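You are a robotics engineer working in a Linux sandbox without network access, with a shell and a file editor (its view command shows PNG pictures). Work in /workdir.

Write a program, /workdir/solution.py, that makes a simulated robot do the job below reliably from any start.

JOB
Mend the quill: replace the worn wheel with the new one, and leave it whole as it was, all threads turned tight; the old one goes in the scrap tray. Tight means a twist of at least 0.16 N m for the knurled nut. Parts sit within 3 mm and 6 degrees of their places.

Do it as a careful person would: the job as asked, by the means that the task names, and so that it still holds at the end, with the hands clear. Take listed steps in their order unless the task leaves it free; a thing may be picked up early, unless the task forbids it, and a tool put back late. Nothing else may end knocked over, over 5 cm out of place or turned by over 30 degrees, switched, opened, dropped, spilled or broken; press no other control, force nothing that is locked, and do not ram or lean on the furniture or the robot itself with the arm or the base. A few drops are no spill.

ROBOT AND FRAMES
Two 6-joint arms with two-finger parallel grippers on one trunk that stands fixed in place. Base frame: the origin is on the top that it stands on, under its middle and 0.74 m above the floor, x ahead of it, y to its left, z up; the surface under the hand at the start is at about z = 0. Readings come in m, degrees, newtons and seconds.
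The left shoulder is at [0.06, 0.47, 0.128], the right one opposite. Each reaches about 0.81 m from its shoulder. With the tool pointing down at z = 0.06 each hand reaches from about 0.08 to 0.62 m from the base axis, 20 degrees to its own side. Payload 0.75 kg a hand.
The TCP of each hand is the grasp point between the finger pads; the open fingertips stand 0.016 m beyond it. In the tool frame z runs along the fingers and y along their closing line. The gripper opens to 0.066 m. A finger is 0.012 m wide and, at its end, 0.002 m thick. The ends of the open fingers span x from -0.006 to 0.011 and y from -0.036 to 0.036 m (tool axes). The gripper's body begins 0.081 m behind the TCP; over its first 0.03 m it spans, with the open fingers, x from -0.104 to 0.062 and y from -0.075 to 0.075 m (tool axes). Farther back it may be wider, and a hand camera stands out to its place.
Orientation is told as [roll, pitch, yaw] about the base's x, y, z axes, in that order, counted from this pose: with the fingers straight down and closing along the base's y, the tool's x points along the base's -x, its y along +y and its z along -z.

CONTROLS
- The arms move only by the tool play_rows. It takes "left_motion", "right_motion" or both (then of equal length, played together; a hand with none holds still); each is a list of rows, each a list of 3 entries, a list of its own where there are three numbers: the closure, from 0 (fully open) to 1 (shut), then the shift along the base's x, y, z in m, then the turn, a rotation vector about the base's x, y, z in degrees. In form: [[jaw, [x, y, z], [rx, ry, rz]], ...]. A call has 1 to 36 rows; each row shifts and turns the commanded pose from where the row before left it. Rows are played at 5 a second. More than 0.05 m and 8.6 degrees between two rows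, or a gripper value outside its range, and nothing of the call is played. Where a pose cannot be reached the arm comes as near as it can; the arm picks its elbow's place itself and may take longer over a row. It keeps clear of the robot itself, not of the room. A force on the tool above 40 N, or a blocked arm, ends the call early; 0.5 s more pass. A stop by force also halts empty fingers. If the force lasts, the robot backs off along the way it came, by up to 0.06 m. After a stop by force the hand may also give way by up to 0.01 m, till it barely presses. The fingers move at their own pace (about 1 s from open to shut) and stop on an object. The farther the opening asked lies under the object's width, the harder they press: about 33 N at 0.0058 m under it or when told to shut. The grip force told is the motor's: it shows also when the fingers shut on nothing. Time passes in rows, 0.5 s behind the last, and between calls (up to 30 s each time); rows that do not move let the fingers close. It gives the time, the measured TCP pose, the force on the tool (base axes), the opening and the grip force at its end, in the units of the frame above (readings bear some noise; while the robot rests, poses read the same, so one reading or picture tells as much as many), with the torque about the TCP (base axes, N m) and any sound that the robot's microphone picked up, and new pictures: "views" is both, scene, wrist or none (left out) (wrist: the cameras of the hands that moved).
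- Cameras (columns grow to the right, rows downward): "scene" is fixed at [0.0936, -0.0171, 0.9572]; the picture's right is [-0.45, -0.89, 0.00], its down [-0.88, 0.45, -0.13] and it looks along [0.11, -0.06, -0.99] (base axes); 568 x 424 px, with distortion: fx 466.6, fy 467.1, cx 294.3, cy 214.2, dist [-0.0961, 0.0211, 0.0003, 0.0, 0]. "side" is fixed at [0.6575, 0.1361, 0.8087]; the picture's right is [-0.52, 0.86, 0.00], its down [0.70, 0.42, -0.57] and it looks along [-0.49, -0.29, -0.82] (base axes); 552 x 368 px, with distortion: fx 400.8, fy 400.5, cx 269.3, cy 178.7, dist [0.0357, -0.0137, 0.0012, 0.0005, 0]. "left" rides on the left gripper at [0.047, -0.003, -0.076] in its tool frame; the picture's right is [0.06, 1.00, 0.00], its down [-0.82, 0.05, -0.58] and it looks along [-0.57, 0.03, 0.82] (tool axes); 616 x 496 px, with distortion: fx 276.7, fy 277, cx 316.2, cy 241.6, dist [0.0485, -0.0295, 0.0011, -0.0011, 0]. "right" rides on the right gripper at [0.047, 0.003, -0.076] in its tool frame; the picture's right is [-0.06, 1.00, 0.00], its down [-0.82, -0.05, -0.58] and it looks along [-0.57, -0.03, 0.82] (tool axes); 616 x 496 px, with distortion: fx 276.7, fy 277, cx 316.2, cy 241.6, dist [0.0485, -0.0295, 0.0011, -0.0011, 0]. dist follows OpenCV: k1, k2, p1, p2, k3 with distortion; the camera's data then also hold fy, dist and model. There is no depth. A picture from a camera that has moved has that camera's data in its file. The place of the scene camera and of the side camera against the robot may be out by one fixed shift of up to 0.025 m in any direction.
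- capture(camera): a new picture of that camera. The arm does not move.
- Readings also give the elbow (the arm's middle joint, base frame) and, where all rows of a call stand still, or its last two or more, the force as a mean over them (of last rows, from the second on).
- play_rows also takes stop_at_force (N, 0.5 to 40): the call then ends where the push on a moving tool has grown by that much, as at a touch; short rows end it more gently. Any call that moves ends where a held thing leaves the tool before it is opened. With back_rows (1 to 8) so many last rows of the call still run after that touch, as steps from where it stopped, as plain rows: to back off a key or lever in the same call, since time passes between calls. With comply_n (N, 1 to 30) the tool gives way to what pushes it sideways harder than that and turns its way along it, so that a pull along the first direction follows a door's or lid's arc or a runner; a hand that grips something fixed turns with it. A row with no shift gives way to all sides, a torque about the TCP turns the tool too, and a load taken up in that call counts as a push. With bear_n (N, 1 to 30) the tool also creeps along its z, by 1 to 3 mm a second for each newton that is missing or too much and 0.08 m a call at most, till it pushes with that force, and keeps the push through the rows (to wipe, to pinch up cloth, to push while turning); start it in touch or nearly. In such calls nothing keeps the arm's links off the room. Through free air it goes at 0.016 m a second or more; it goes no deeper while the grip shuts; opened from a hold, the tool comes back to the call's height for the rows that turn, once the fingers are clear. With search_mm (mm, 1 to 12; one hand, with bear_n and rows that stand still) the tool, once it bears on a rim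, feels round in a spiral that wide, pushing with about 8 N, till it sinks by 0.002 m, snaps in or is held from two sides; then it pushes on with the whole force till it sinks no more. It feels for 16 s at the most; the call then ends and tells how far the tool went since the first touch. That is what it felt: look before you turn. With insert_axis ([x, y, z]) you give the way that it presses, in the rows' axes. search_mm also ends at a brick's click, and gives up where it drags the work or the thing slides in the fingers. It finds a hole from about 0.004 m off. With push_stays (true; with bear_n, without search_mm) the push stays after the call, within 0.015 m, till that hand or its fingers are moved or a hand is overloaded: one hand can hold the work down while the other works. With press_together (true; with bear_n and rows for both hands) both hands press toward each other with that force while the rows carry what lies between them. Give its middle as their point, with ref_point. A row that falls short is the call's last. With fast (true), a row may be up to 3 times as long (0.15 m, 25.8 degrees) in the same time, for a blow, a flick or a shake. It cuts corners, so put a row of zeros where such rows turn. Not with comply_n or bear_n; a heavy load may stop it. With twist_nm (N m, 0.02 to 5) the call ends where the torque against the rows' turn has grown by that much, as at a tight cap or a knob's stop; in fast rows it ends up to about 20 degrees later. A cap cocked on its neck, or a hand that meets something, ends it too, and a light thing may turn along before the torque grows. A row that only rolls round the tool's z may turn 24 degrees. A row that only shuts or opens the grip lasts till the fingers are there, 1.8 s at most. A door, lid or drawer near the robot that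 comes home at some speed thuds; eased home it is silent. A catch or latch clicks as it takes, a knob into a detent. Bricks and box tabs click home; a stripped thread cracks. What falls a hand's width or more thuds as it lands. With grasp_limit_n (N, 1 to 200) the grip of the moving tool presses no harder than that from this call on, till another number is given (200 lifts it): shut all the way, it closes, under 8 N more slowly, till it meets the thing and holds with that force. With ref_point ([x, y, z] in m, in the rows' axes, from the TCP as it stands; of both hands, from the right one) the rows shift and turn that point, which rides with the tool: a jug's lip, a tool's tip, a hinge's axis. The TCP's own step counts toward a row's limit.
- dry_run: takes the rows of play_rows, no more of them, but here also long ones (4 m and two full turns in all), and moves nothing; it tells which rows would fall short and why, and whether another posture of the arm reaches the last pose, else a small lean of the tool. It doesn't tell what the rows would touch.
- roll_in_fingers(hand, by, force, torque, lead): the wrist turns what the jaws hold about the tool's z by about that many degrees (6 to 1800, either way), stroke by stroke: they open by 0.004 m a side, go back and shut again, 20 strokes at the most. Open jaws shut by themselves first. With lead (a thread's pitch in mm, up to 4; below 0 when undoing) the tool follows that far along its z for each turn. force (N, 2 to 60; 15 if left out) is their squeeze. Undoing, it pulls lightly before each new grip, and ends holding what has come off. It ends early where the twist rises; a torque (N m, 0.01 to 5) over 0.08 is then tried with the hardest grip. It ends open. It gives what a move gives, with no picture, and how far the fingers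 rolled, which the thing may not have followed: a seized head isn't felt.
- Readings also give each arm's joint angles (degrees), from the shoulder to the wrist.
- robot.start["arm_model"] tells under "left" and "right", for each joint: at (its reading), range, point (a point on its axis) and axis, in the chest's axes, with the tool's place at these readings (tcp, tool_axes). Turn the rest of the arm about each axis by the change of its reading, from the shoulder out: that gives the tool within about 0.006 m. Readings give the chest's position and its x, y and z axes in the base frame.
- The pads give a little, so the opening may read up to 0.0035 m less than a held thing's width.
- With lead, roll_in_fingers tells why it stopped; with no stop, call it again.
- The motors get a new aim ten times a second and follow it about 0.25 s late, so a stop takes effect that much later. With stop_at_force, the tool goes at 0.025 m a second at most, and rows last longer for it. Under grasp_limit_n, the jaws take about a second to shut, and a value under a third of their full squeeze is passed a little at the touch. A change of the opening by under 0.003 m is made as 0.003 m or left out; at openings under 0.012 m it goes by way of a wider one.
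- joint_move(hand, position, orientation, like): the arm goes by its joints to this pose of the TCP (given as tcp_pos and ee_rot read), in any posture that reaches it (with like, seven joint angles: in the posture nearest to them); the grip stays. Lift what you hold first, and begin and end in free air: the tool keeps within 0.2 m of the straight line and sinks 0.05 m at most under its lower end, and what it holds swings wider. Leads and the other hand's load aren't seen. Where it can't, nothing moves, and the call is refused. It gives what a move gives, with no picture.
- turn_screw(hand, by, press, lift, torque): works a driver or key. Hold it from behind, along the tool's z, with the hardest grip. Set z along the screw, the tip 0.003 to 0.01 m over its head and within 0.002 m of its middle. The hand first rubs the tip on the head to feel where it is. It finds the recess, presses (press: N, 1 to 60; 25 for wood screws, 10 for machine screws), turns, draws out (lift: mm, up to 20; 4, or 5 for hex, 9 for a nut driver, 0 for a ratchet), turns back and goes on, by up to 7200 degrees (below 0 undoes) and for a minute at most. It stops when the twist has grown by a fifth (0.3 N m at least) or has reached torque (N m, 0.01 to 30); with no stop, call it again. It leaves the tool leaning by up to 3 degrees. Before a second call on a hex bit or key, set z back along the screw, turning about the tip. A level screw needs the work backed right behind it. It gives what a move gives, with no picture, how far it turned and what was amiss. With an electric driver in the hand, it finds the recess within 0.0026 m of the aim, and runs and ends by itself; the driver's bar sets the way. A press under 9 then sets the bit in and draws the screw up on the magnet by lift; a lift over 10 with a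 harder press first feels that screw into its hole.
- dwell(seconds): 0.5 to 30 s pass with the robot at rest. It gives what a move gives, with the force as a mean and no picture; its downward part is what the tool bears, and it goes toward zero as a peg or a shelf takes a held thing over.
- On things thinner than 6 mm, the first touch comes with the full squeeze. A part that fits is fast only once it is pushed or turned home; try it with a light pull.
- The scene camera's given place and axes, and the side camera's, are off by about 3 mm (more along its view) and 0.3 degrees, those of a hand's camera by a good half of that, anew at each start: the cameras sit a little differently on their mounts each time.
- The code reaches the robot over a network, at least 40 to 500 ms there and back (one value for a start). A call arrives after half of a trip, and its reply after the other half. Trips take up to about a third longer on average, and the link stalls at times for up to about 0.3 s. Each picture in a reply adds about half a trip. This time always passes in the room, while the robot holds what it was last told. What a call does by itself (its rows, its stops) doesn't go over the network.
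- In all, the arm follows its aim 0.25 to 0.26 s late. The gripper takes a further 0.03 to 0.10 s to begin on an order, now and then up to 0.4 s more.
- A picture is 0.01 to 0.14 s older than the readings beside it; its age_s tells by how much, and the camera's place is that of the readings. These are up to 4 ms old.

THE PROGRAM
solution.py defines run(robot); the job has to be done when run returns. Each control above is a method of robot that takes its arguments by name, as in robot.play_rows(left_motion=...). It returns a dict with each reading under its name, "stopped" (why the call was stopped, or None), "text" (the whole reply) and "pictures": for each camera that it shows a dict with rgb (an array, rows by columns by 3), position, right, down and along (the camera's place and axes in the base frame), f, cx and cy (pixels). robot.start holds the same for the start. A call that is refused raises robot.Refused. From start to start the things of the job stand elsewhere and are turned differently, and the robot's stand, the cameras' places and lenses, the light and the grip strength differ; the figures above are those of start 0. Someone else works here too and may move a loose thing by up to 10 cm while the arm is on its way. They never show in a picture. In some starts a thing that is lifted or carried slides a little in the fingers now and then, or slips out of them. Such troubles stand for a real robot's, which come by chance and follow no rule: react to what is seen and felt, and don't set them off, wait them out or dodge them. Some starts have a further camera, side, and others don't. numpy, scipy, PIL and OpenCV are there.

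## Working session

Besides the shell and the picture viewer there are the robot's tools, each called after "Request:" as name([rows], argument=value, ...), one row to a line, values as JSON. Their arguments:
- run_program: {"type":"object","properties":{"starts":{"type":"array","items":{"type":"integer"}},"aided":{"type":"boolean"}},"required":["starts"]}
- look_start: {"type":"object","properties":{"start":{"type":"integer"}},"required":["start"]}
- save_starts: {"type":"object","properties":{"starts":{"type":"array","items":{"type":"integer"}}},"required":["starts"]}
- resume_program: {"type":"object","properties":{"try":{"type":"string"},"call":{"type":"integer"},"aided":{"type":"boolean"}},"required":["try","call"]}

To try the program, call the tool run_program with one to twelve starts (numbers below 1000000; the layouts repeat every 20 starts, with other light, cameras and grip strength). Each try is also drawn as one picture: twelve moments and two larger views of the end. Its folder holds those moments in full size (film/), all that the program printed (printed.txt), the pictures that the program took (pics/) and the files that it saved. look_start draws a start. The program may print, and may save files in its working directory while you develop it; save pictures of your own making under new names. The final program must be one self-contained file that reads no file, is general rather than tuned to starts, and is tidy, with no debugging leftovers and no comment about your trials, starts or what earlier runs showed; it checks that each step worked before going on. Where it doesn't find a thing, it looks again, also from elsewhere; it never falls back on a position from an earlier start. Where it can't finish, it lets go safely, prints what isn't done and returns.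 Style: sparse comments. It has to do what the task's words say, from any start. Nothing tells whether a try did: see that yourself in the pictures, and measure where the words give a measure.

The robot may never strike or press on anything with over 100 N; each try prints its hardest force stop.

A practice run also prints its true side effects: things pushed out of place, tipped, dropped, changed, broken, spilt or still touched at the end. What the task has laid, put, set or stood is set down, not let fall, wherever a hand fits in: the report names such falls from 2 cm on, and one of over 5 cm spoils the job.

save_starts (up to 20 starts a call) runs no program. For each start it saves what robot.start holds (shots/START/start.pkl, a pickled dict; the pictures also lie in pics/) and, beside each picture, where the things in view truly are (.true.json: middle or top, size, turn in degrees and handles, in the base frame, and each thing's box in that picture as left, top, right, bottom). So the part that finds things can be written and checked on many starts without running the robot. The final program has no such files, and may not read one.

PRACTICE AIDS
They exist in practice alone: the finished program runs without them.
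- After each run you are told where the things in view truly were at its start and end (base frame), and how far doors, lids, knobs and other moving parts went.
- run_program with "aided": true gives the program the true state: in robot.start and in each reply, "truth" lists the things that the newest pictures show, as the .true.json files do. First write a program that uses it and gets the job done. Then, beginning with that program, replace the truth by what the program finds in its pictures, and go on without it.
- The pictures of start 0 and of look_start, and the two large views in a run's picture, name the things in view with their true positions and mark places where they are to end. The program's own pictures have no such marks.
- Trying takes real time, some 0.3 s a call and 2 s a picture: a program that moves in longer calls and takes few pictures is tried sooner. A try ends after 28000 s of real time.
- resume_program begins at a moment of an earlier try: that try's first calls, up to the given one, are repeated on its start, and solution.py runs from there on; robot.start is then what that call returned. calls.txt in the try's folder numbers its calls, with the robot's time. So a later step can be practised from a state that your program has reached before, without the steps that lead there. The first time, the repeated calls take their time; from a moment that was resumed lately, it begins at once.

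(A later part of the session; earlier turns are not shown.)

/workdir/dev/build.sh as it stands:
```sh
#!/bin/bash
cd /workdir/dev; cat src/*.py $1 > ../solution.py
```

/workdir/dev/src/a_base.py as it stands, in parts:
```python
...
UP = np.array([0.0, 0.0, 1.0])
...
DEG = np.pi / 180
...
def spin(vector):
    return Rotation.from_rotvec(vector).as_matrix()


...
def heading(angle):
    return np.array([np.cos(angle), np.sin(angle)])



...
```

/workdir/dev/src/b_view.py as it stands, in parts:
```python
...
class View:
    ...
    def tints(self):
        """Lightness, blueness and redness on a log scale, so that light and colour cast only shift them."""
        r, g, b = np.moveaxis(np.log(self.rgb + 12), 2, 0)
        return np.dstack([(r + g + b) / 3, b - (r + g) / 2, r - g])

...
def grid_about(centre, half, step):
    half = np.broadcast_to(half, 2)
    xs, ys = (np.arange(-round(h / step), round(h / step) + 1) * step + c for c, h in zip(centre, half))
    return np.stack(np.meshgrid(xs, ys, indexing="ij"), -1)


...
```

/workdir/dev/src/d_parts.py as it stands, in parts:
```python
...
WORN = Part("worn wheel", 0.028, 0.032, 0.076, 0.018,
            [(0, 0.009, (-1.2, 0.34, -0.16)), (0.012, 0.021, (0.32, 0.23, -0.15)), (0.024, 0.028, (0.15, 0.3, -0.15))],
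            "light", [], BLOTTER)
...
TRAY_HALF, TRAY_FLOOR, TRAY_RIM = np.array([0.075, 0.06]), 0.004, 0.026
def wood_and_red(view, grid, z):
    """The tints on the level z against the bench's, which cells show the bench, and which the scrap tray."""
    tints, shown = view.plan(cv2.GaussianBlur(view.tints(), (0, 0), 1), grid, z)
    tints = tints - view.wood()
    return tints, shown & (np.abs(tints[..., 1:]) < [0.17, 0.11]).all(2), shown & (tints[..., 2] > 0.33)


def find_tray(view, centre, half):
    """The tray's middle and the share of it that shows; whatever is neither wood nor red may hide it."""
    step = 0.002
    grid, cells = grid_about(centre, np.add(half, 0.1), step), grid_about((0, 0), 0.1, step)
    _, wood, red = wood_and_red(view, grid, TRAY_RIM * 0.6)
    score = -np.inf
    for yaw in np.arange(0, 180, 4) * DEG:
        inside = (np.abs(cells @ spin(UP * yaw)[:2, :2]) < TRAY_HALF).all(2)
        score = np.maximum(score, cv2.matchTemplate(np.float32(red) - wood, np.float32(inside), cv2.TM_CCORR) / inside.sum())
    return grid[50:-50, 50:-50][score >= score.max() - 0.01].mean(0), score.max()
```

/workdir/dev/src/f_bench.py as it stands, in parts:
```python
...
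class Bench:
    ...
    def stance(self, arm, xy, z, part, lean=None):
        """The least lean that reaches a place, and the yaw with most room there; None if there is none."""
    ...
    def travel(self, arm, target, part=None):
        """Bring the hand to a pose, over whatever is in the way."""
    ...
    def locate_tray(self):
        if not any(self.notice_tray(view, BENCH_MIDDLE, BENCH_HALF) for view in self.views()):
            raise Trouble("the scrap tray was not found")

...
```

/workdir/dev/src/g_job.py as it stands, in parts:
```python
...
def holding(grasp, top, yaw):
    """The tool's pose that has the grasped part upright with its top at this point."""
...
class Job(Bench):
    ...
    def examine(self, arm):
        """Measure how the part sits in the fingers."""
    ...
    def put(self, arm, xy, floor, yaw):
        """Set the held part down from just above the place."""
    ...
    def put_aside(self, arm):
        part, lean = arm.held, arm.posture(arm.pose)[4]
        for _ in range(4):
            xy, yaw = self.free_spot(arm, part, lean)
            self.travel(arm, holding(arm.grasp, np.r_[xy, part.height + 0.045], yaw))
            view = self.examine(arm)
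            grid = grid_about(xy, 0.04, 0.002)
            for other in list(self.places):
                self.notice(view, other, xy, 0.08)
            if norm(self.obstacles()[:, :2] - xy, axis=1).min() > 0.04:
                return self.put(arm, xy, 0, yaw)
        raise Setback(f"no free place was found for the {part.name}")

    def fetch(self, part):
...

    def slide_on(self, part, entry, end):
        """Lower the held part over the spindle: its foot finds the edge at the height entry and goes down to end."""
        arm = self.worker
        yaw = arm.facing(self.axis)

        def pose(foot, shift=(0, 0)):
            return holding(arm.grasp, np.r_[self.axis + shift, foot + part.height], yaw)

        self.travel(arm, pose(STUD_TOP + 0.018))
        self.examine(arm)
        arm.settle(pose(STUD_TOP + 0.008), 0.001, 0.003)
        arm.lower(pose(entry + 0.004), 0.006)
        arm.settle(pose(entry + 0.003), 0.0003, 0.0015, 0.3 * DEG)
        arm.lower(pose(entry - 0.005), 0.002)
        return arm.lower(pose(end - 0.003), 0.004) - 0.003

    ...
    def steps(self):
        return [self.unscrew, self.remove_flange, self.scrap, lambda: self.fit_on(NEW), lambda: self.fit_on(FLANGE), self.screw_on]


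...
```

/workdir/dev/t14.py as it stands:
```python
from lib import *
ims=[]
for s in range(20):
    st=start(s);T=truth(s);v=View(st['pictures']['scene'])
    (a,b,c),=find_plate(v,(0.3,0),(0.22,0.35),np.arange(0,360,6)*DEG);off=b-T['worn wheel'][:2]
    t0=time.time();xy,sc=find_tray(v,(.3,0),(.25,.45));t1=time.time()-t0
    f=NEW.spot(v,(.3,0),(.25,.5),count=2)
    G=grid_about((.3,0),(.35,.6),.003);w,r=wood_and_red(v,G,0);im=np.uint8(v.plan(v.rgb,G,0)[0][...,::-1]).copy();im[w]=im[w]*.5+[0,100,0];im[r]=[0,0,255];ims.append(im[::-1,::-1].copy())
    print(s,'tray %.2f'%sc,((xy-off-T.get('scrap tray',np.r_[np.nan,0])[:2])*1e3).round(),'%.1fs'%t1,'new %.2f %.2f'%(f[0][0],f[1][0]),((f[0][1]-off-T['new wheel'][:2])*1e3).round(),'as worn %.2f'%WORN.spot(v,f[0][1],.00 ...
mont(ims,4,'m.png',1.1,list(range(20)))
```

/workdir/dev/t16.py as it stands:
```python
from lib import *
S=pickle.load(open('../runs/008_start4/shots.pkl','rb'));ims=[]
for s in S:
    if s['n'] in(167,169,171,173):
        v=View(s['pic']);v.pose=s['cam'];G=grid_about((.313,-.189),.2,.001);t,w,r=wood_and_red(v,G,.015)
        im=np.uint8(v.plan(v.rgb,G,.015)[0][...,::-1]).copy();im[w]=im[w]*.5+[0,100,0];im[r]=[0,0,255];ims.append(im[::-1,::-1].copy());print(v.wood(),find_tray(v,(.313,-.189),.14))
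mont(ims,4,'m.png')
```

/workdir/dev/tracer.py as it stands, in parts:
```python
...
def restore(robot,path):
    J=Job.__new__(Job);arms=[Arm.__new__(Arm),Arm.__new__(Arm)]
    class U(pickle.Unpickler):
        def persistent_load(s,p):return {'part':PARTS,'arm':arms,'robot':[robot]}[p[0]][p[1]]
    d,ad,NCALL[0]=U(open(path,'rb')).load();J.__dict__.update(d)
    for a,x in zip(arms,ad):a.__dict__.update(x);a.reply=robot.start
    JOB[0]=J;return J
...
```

View /workdir/dev/m.png

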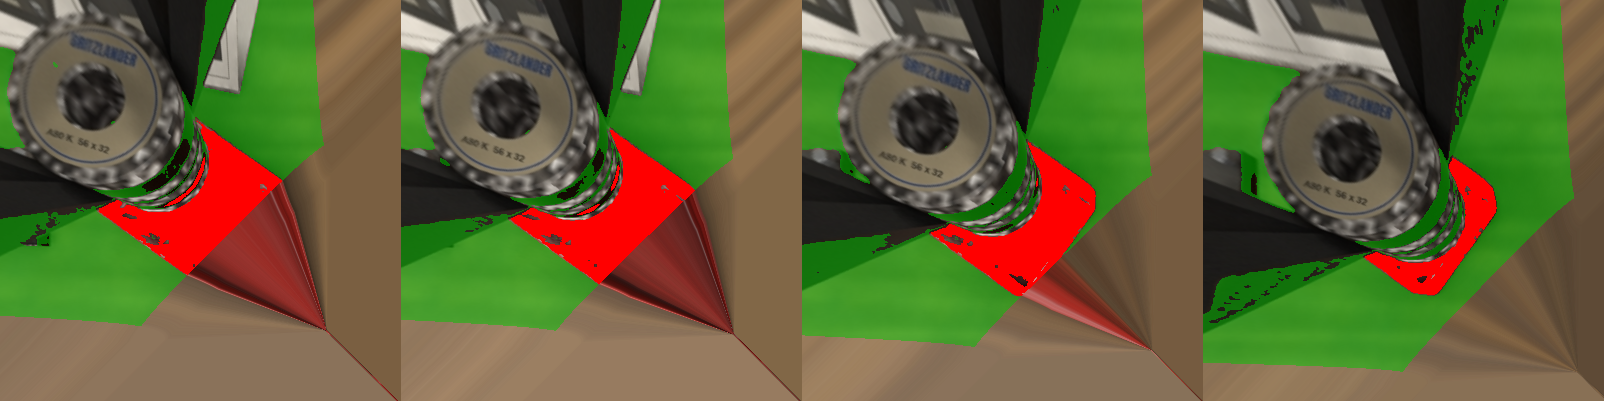

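```bash
cd /workdir/dev && python - <<'E'
p='src/d_parts.py';s=open(p).read()
s=s.replace("shown & (np.abs(tints[..., 1:]) < [0.17, 0.11]).all(2)","shown & (np.abs(tints) < [0.7, 0.17, 0.11]).all(2)")
a=s.index('def find_tray')
s=s[:a]+'''def find_tray(view, centre, half, pull=0.0):
    """The tray's middle and the share of it that shows; whatever is neither wood nor red may hide it.

    pull draws the result toward the centre where the view leaves it open.
    """
    step = 0.002
    grid, cells = grid_about(centre, np.add(half, 0.1), step), grid_about((0, 0), 0.1, step)
    _, wood, red = wood_and_red(view, grid, TRAY_RIM * 0.6)
    wood = cv2.morphologyEx(np.float32(wood), cv2.MORPH_OPEN, np.ones((7, 7)))
    share, grid = -np.inf, grid[50:-50, 50:-50]
    for yaw in np.arange(0, 180, 4) * DEG:
        inside = (np.abs(cells @ spin(UP * yaw)[:2, :2]) < TRAY_HALF).all(2)
        share = np.maximum(share, cv2.matchTemplate(red - wood, np.float32(inside), cv2.TM_CCORR) / inside.sum())
    score = share - pull * norm(grid - centre, axis=2)
    return grid[score >= score.max() - 0.005].mean(0), share.max()
'''
open(p,'w').write(s)
p='src/g_job.py';s=open(p).read()
a=s.index('        for _ in range(4):\n            yaw, _ = self.stance(arm, self.tray');b=s.index('    def slide_on')
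s=s[:a]+'''        for _ in range(4):
            yaw, _ = self.stance(arm, self.tray, WORN.height, WORN, lean)
            short = self.tray - (0.02 + 0.07 * lean) * heading(yaw)
            self.travel(arm, holding(arm.grasp, np.r_[short, 0.1], yaw), WORN)
            xy, share = find_tray(self.examine(arm), self.tray, 0.12, pull=1.0)
            if share > 0.15 and norm(xy - self.tray) < 0.015:
                self.travel(arm, holding(arm.grasp, np.r_[xy, 0.08], yaw), WORN)
                return self.put(arm, xy, TRAY_FLOOR, yaw)
            self.locate_tray()

'''+s[b:]
open(p,'w').write(s)
E
sed -i 's/find_tray(v,(.313,-.189),.14)/find_tray(v,(.313,-.189),.14,1.0)/' t16.py; python t16.py; python t14.py | cut -c1-40 | paste - - - -
cat > x.py <<'E'
def main(robot):
    J=restore(robot,'/workdir/runs/008_start4/ck_scrap.pkl')
    for step in J.steps()[2:]:step()
E
./build.sh "tracer.py x.py"; sed -n '/checkpoint remove_flange/,/checkpoint scrap/p' ../runs/008_start4/trace.txt | grep -v truth | cut -c1-220 | head -50; grep -B32 "checkpoint remove_flange" ../runs/008_start4/trace.txt | cut -c1-250
```

```text
[ 4.6733346  -0.38516235  0.20340109] (array([ 0.3135    , -0.18533333]), np.float64(0.4696599244276506))
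[ 4.721255   -0.38565493  0.20359898] (array([ 0.31    , -0.188375]), np.float64(0.46921532693029006))
[ 4.671637   -0.3878746   0.20585203] (array([ 0.30271429, -0.19242857]), np.float64(0.4138697217003084))
[ 4.5580683  -0.38986588  0.20945835] (array([ 0.30455556, -0.19233333]), np.float64(0.1995550611790879))
=== checkpoint remove_flange call 101
102 t152 l remove_flange.strip.grip               tcp [-153.3   57.4   49.7] yaw -75 tilt [-0.8  0.5] F [-0.5  1.4 -7.5] Tz -0.06 op 0.0538 0.1 
103 t152 l remove_flange.strip.travel.move        tcp [-153.4   57.7   68.5] yaw -75 tilt [-0.4  0.6] F [ 0.5  1.1 -6.6] Tz 0.07 op 0.0538 0.0 
104 t155 l remove_flange.strip.travel.move        tcp [  3.5  -3.1 166. ] yaw -59 tilt [0.  0.2] F [ 0.4 -0.7  3.5] Tz -0.02 op 0.0538 0.0 
105 t156 l remove_flange.strip.sight.look         tcp [  3.9  -3.1 165.4] yaw -59 tilt [0.  0.2] F [ 0.  -1.1  4.7] Tz -0.04 op 0.0538 0.0 
    learn surprise [ 0.71 -0.85 -0.12  0.24  0.37 -0.04]
    sight True
106 t157 l remove_flange.strip.move               tcp [  0.1  -1.4 139.2] yaw -59 tilt [-0.4  0.7] F [  9.6 -15.4   3. ] Tz 0.0 op 0.0538 0.1 
107 t158 l remove_flange.strip.take.settle        tcp [  0.1  -1.  139.3] yaw -59 tilt [-0.2  0.6] F [  9.7 -16.1   2.9] Tz 0.02 op 0.0538 0.1 
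108 t159 l strip.take.lower.move                  tcp [ -0.2   0.5 134.3] yaw -59 tilt [-0.2  0.1] F [  8.6 -16.8   2.6] Tz 0.02 op 0.0538 0.1 
109 t160 l strip.take.lower.move                  tcp [ -0.5   1.  126.8] yaw -59 tilt [ 0.  -0.2] F [ 5.1 -9.3  9.2] Tz -0.02 op 0.0538 0.3 
110 t161 l remove_flange.strip.take.settle        tcp [ -0.5   1.  126.8] yaw -59 tilt [ 0.2 -0.7] F [  8.  -12.    8.6] Tz -0.03 op 0.0538 0.1 
111 t162 l remove_flange.strip.take.settle        tcp [ -0.9   1.9 128.3] yaw -59 tilt [-0.1 -0.4] F [-8.3 13.8 -4.2] Tz -0.03 op 0.0538 0.1 
112 t163 l remove_flange.strip.take.settle        tcp [ -0.7   1.2 126.9] yaw -59 tilt [ 0.2 -0.1] F [-7.3 14.  -1.2] Tz -0.1 op 0.0538 0.1 
113 t164 l remove_flange.strip.take.settle        tcp [  0.2  -0.6 126.6] yaw -59 tilt [ 0.3 -0.3] F [-9.  12.8  0. ] Tz -0.06 op 0.0538 0.3 
114 t165 l remove_flange.strip.take.relax         tcp [  0.3  -0.7 126.7] yaw -59 tilt [ 0.2 -0.5] F [-3.4  4.2 -1.3] Tz 0.04 op 0.0538 0.1 
115 t167 l remove_flange.strip.take.grip          tcp [  0.5  -0.8 126.8] yaw -59 tilt [ 0.1 -0.5] F [-2.6  4.2  0. ] Tz -0.05 op 0.039 32.8 
116 t168 l remove_flange.strip.draw_off.move      tcp [  0.5  -1.1 131.5] yaw -59 tilt [ 0.2 -0.4] foot [  0.1  -0.3 112.6] ax [-0.1 -0.1] F [-2.7  3.6 -5.9] Tz 0.04 op 0.039 32.7 
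117 t169 l remove_flange.strip.draw_off.move      tcp [  1.   -1.6 143.9] yaw -59 tilt [ 0.2 -0.3] foot [  0.5  -0.8 125.1] ax [-0.  -0.2] F [-0.4  0.1 -5.1] Tz 0.01 op 0.039 32.7 
118 t170 l remove_flange.strip.draw_off.move      tcp [  1.4  -2.4 163.3] yaw -60 tilt [ 0.  -0.3] foot [  0.9  -1.6 144.5] ax [ 0.1 -0.2] F [-0.9  2.1 -8.3] Tz 0.05 op 0.039 32.7 
    stance [-111.    0.]
119 t171 l remove_flange.put_aside.travel.move    tcp [  2.1  -3.2 184.1] yaw -60 tilt [ 0.4 -0.7] foot [  1.7  -2.5 165.2] ax [-0.2  0.2] F [-1.3  2.2 -6. ] Tz -0.02 op 0.039 33.0 
120 t174 l remove_flange.put_aside.travel.move    tcp [-94.4 134.6  75.6] yaw -111 tilt [-1.9 -1.4] foot [-94.6 135.2  56.7] ax [1.6 1. ] F [ 6.6 -9.1 -1.4] Tz -0.03 op 0.039 33.0 
121 t174 l remove_flange.put_aside.examine.look   tcp [-95.1 135.7  74.9] yaw -111 tilt [-1.9 -1.4] foot [-95.3 136.3  56. ] ax [1.6 1. ] F [ 6.8 -9.9 -2.1] Tz -0.02 op 0.039 33.1 
    fit flange moved [ 0.39  0.08 -0.67  0.13 -0.23 -0.  ] share 0.99
    notice new wheel False [0.374 0.281 0.032]
    notice nut False [0.17  0.1   0.015]
122 t176 l remove_flange.put_aside.put.move       tcp [-93.1 131.7  36.4] yaw -112 tilt [ 0.4 -1.5] foot [-92.4 132.5  18.2] ax [-0.5  1.3] F [ 1.9 -1.3  4.5] Tz -0.01 op 0.039 32.5 
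123 t177 l remove_flange.put_aside.put.settle     tcp [-92.5 133.7  25.4] yaw -111 tilt [ 0.2 -0.2] foot [-91.8 134.9   7.2] ax [-0.3 -0. ] F [-1.7  0.9  2.1] Tz -0.06 op 0.039 32.8 
124 t178 l put_aside.put.lower.move               tcp [-92.9 134.5  21.5] yaw -111 tilt [-0.1  0.3] foot [-92.3 135.9   3.3] ax [-0.  -0.6] F [-3.   4.6  1.7] Tz -0.06 op 0.039 33.1 
125 t179 l put_aside.put.lower.move               tcp [-92.8 132.2  19.2] yaw -111 tilt [-0.2 -0.7] foot [-92.3 133.3   1. ] ax [0.1 0.4] F [-0.1 -1.9 16.5] Tz -0.05 op 0.039 32.5 
126 t180 l put_aside.put.lower.move               tcp [-92.9 132.2  19.1] yaw -111 tilt [-0.1 -0.8] foot [-92.3 133.2   1. ] ax [0.  0.5] F [ 0.7 -0.7 24.6] Tz -0.13 op 0.039 33.0 
127 t181 l put_aside.put.release.grip             tcp [-88.3 130.7  19.6] yaw -111 tilt [ 0.7 -1.4] F [ 2.2  2.1 11.3] Tz -0.1 op 0.0511 0.0 
128 t182 l put.release.lift.move                  tcp [-93.5 134.   41.8] yaw -111 tilt [-0.3 -0.3] F [-0.5  0.3 -8. ] Tz -0.03 op 0.0519 0.1 
=== checkpoint scrap call 128
76 t115 l unscrew.grip_nut.settle                tcp [  0.2  -1.2 150. ] yaw -218 tilt [ 0.2 -0.2] F [ 4.4 -8.1 -2.3] Tz -0.02 op 0.0441 0.1 
77 t116 l unscrew.grip_nut.settle                tcp [  0.7  -1.  146.9] yaw -217 tilt [ 0.4 -0.1] F [  7.9 -13.    3. ] Tz -0.06 op 0.0441 0.0 
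78 t116 l unscrew.grip_nut.relax                 tcp [ -0.5  -1.3 147.3] yaw -217 tilt [ 0.4 -0. ] F [-3.6  6.9 -6.2] Tz 0.01 op 0.0441 0.0 
79 t118 l unscrew.grip_nut.grip                  tcp [  1.1  -0.6 147.4] yaw -217 tilt [0.7 0. ] F [ 5.1 -6.2  0.3] Tz -0.04 op 0.0308 33.2 
80 t121 l unscrew.roll_to                        tcp [ -0.5  -0.9 149.2] yaw 101 tilt [ 1.2 -0.5] F [ -6.9  12.4 -15.7] Tz -0.05 op 0.0308 32.7 
81 t122 l unscrew.grip                           tcp [ -1.1  -1.2 150.3] yaw 101 tilt [ 1.1 -0.4] F [-4.   6.  -5.4] Tz 0.0 op 0.0441 0.1 
82 t123 l unscrew.look                           tcp [ -1.   -1.3 150.5] yaw 101 tilt [ 1.1 -0.4] F [-3.6  5.8 -3.4] Tz 0.05 op 0.0441 0.0 
   truth [('new wh', [0.368, 0.286, 0.016], 0), ('wheel ', [0.315, 0.05, 0.113], 0), ('knurle', [0.315, 0.05, 0.135], 0), ('worn w', [0.315, 0.05, 0.092], 0), ('scrap ', [0.305, -0.183, 0.013], 0)]
    fit nut moved [-0.61 -0.2   1.58  0.    0.   -0.  ] share 0.71
83 t127 l unscrew.grip_nut.roll_to               tcp [ -0.4  -1.1 152.9] yaw -217 tilt [ 0.8 -0.7] F [-0.3  1.4 -0.9] Tz -0.01 op 0.0441 0.1 
84 t128 l unscrew.grip_nut.settle                tcp [ -1.    0.1 151.9] yaw -218 tilt [ 0.5 -0.2] F [-9.6 13.3 -4.7] Tz 0.0 op 0.0441 0.0 
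85 t128 l unscrew.grip_nut.relax                 tcp [ -1.   -0.2 153.1] yaw -218 tilt [ 0.3 -0.1] F [-5.6  7.9 -4.4] Tz 0.05 op 0.0441 0.1 
86 t130 l unscrew.grip_nut.grip                  tcp [ -0.1   0.5 153.5] yaw -218 tilt [0.3 0. ] F [-3.3  6.2  0. ] Tz 0.02 op 0.0308 32.4 
87 t133 l unscrew.roll_to                        tcp [ -0.5   0.5 159.2] yaw 102 tilt [ 0.9 -0.6] F [-8.1 14.1 -6.5] Tz 0.02 op 0.0308 32.8 
88 t134 l unscrew.draw_off.move                  tcp [  0.2  -1.8 168.5] yaw 102 tilt [ 1. -1.] foot [  0.7  -2.6 138.1] ax [-0.1  0.4] F [-6.3 11.5 -5.9] Tz -0.02 op 0.0308 33.3 
89 t135 l unscrew.draw_off.move                  tcp [  0.6  -1.6 178.5] yaw 102 tilt [ 1.2 -1. ] foot [  1.3  -2.4 148.1] ax [-0.3  0.5] F [-5.1  9.7 -7.2] Tz 0.03 op 0.0308 33.6 
90 t137 l unscrew.roll_to                        tcp [  1.2  -4.4 175.4] yaw -58 tilt [ 0.6 -1.9] foot [  1.5  -5.2 145.1] ax [-1.7  2.1] F [ 3.8 -7.3  0. ] Tz 0.01 op 0.0308 32.5 
    stance [-75.   2.]
91 t140 l unscrew.put_aside.travel.move          tcp [-154.1   57.1   78.7] yaw -75 tilt [-0.9  0.4] foot [-154.6   57.5   48.3] ax [-0.   0.2] F [  4.7 -12.8  -1.5] Tz -0.06 op 0.0308 33.4 
92 t140 l unscrew.put_aside.examine.look         tcp [-154.6   57.9   78.2] yaw -75 tilt [-0.9  0.3] foot [-155.1   58.3   47.8] ax [-0.   0.3] F [  3.9 -12.5  -2. ] Tz -0.04 op 0.0308 32.6 
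   truth [('new wh', [0.368, 0.286, 0.016], 0), ('wheel ', [0.315, 0.05, 0.113], 0), ('knurle', [0.162, 0.106, 0.06], 1), ('worn w', [0.315, 0.05, 0.092], 0), ('scrap ', [0.305, -0.183, 0.013], 0)]
    fit nut moved [-0.97  0.24 -5.96  0.    0.77 -0.  ] share 0.86
    notice new wheel False [0.374 0.281 0.032]
93 t142 l unscrew.put_aside.put.move             tcp [-151.8   57.1   38.4] yaw -75 tilt [-1.  -0.4] foot [-151.8   56.5   13.9] ax [0.3 0.2] F [-0.5 -2.   4.5] Tz -0.01 op 0.0308 32.9 
94 t143 l unscrew.put_aside.put.settle           tcp [-151.5   56.6   30.8] yaw -75 tilt [-1.1 -0.1] foot [-151.6   56.1    6.4] ax [ 0.4 -0.1] F [0.5 1.  3.6] Tz 0.01 op 0.0308 33.1 
95 t144 l unscrew.put_aside.put.settle           tcp [-153.6   55.1   30.7] yaw -76 tilt [-0.8 -0.3] foot [-153.5   54.5    6.3] ax [0.  0.1] F [ 2.5 -4.9  0.3] Tz -0.02 op 0.0308 33.1 
96 t145 l unscrew.put_aside.put.settle           tcp [-152.1   54.3   30.8] yaw -75 tilt [-0.5 -0.6] foot [-151.9   53.6    6.4] ax [-0.3  0.4] F [ 1.3 -4.6  1.1] Tz 0.05 op 0.0308 32.9 
97 t146 l put_aside.put.lower.move               tcp [-151.9   54.7   27. ] yaw -75 tilt [-0.5 -0.4] foot [-151.7   54.1    2.5] ax [-0.2  0.2] F [-1.6  2.4  3.1] Tz 0.0 op 0.0308 33.0 
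98 t147 l put_aside.put.lower.move               tcp [-151.7   54.5   25.9] yaw -75 tilt [-0.9 -0.5] foot [-151.7   53.8    1.5] ax [0.1 0.2] F [-2.4  7.7  9.2] Tz -0.04 op 0.0308 32.9 
99 t148 l put_aside.put.lower.move               tcp [-151.7   54.    25.9] yaw -75 tilt [-0.9 -0.7] foot [-151.6   53.2    1.4] ax [0.2 0.5] F [ 0.1  3.8 16.2] Tz 0.01 op 0.0308 33.2 
100 t149 l put_aside.put.release.grip             tcp [-152.2   53.9   20.6] yaw -75 tilt [-0.5 -0.2] F [1.1 0.2 3.3] Tz -0.03 op 0.0441 0.0 
101 t150 l put.release.lift.move                  tcp [-153.1   57.6   48.8] yaw -75 tilt [-0.8  0.4] F [ 0.5  0.8 -7.7] Tz 0.05 op 0.0441 0.1 
=== checkpoint remove_flange call 101Traceback (most recent call last):
  File "/workdir/dev/t14.py", line 8, in <module>
    G=grid_about((.3,0),(.35,.6),.003);w,r=wood_and_red(v,G,0);im=np.uint8(v.plan(v.rgb,G,0)[0][...,::-1]).copy();im[w]=im[w]*.5+[0,100,0];im[r]=[0,0,255];ims.append(im[::-1,::-1].copy())
                                       ^^^
ValueError: too many values to unpack (expected 2)
```

Request:
resume_program(try="runs/008_start4", call=128, aided=true)

```text
start 4: the program ran to its end; ended at 374 s after 164 calls; force stops 0; side effects: qw nut is still touched; picture: runs/009_start4/film.png
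truly, at the start (base frame, m): new wheel middle [0.368, 0.286, 0.016], turned 178.0 degrees; wheel flange middle [0.315, 0.05, 0.113], turned -90.0 degrees; knurled nut middle [0.315, 0.05, 0.126], turned -90.0 degrees; worn wheel middle [0.315, 0.05, 0.092], turned -90.0 degrees; scrap tray top [0.305, -0.183, 0.004], turned -126.0 degrees; scrap tray middle [0.305, -0.183, 0.013], turned -126.0 degrees; leaflet middle [0.563, -0.033, 0.133], turned -102.0 degrees
truly, at the end (base frame, m): new wheel middle [0.315, 0.05, 0.092], turned 150.0 degrees; wheel flange middle [0.315, 0.05, 0.113], turned -175.0 degrees; knurled nut middle [0.315, 0.05, 0.136], turned 173.0 degrees; worn wheel middle [0.302, -0.185, 0.02], turned -107.0 degrees; scrap tray top [0.306, -0.182, 0.004], turned -126.0 degrees; leaflet middle [0.563, -0.033, 0.133], turned -102.0 degrees; scrap tray middle [0.306, -0.182, 0.013], turned -126.0 degrees; tape measure middle [0.69, -0.42, 0.033], turned -120.0 degrees
```

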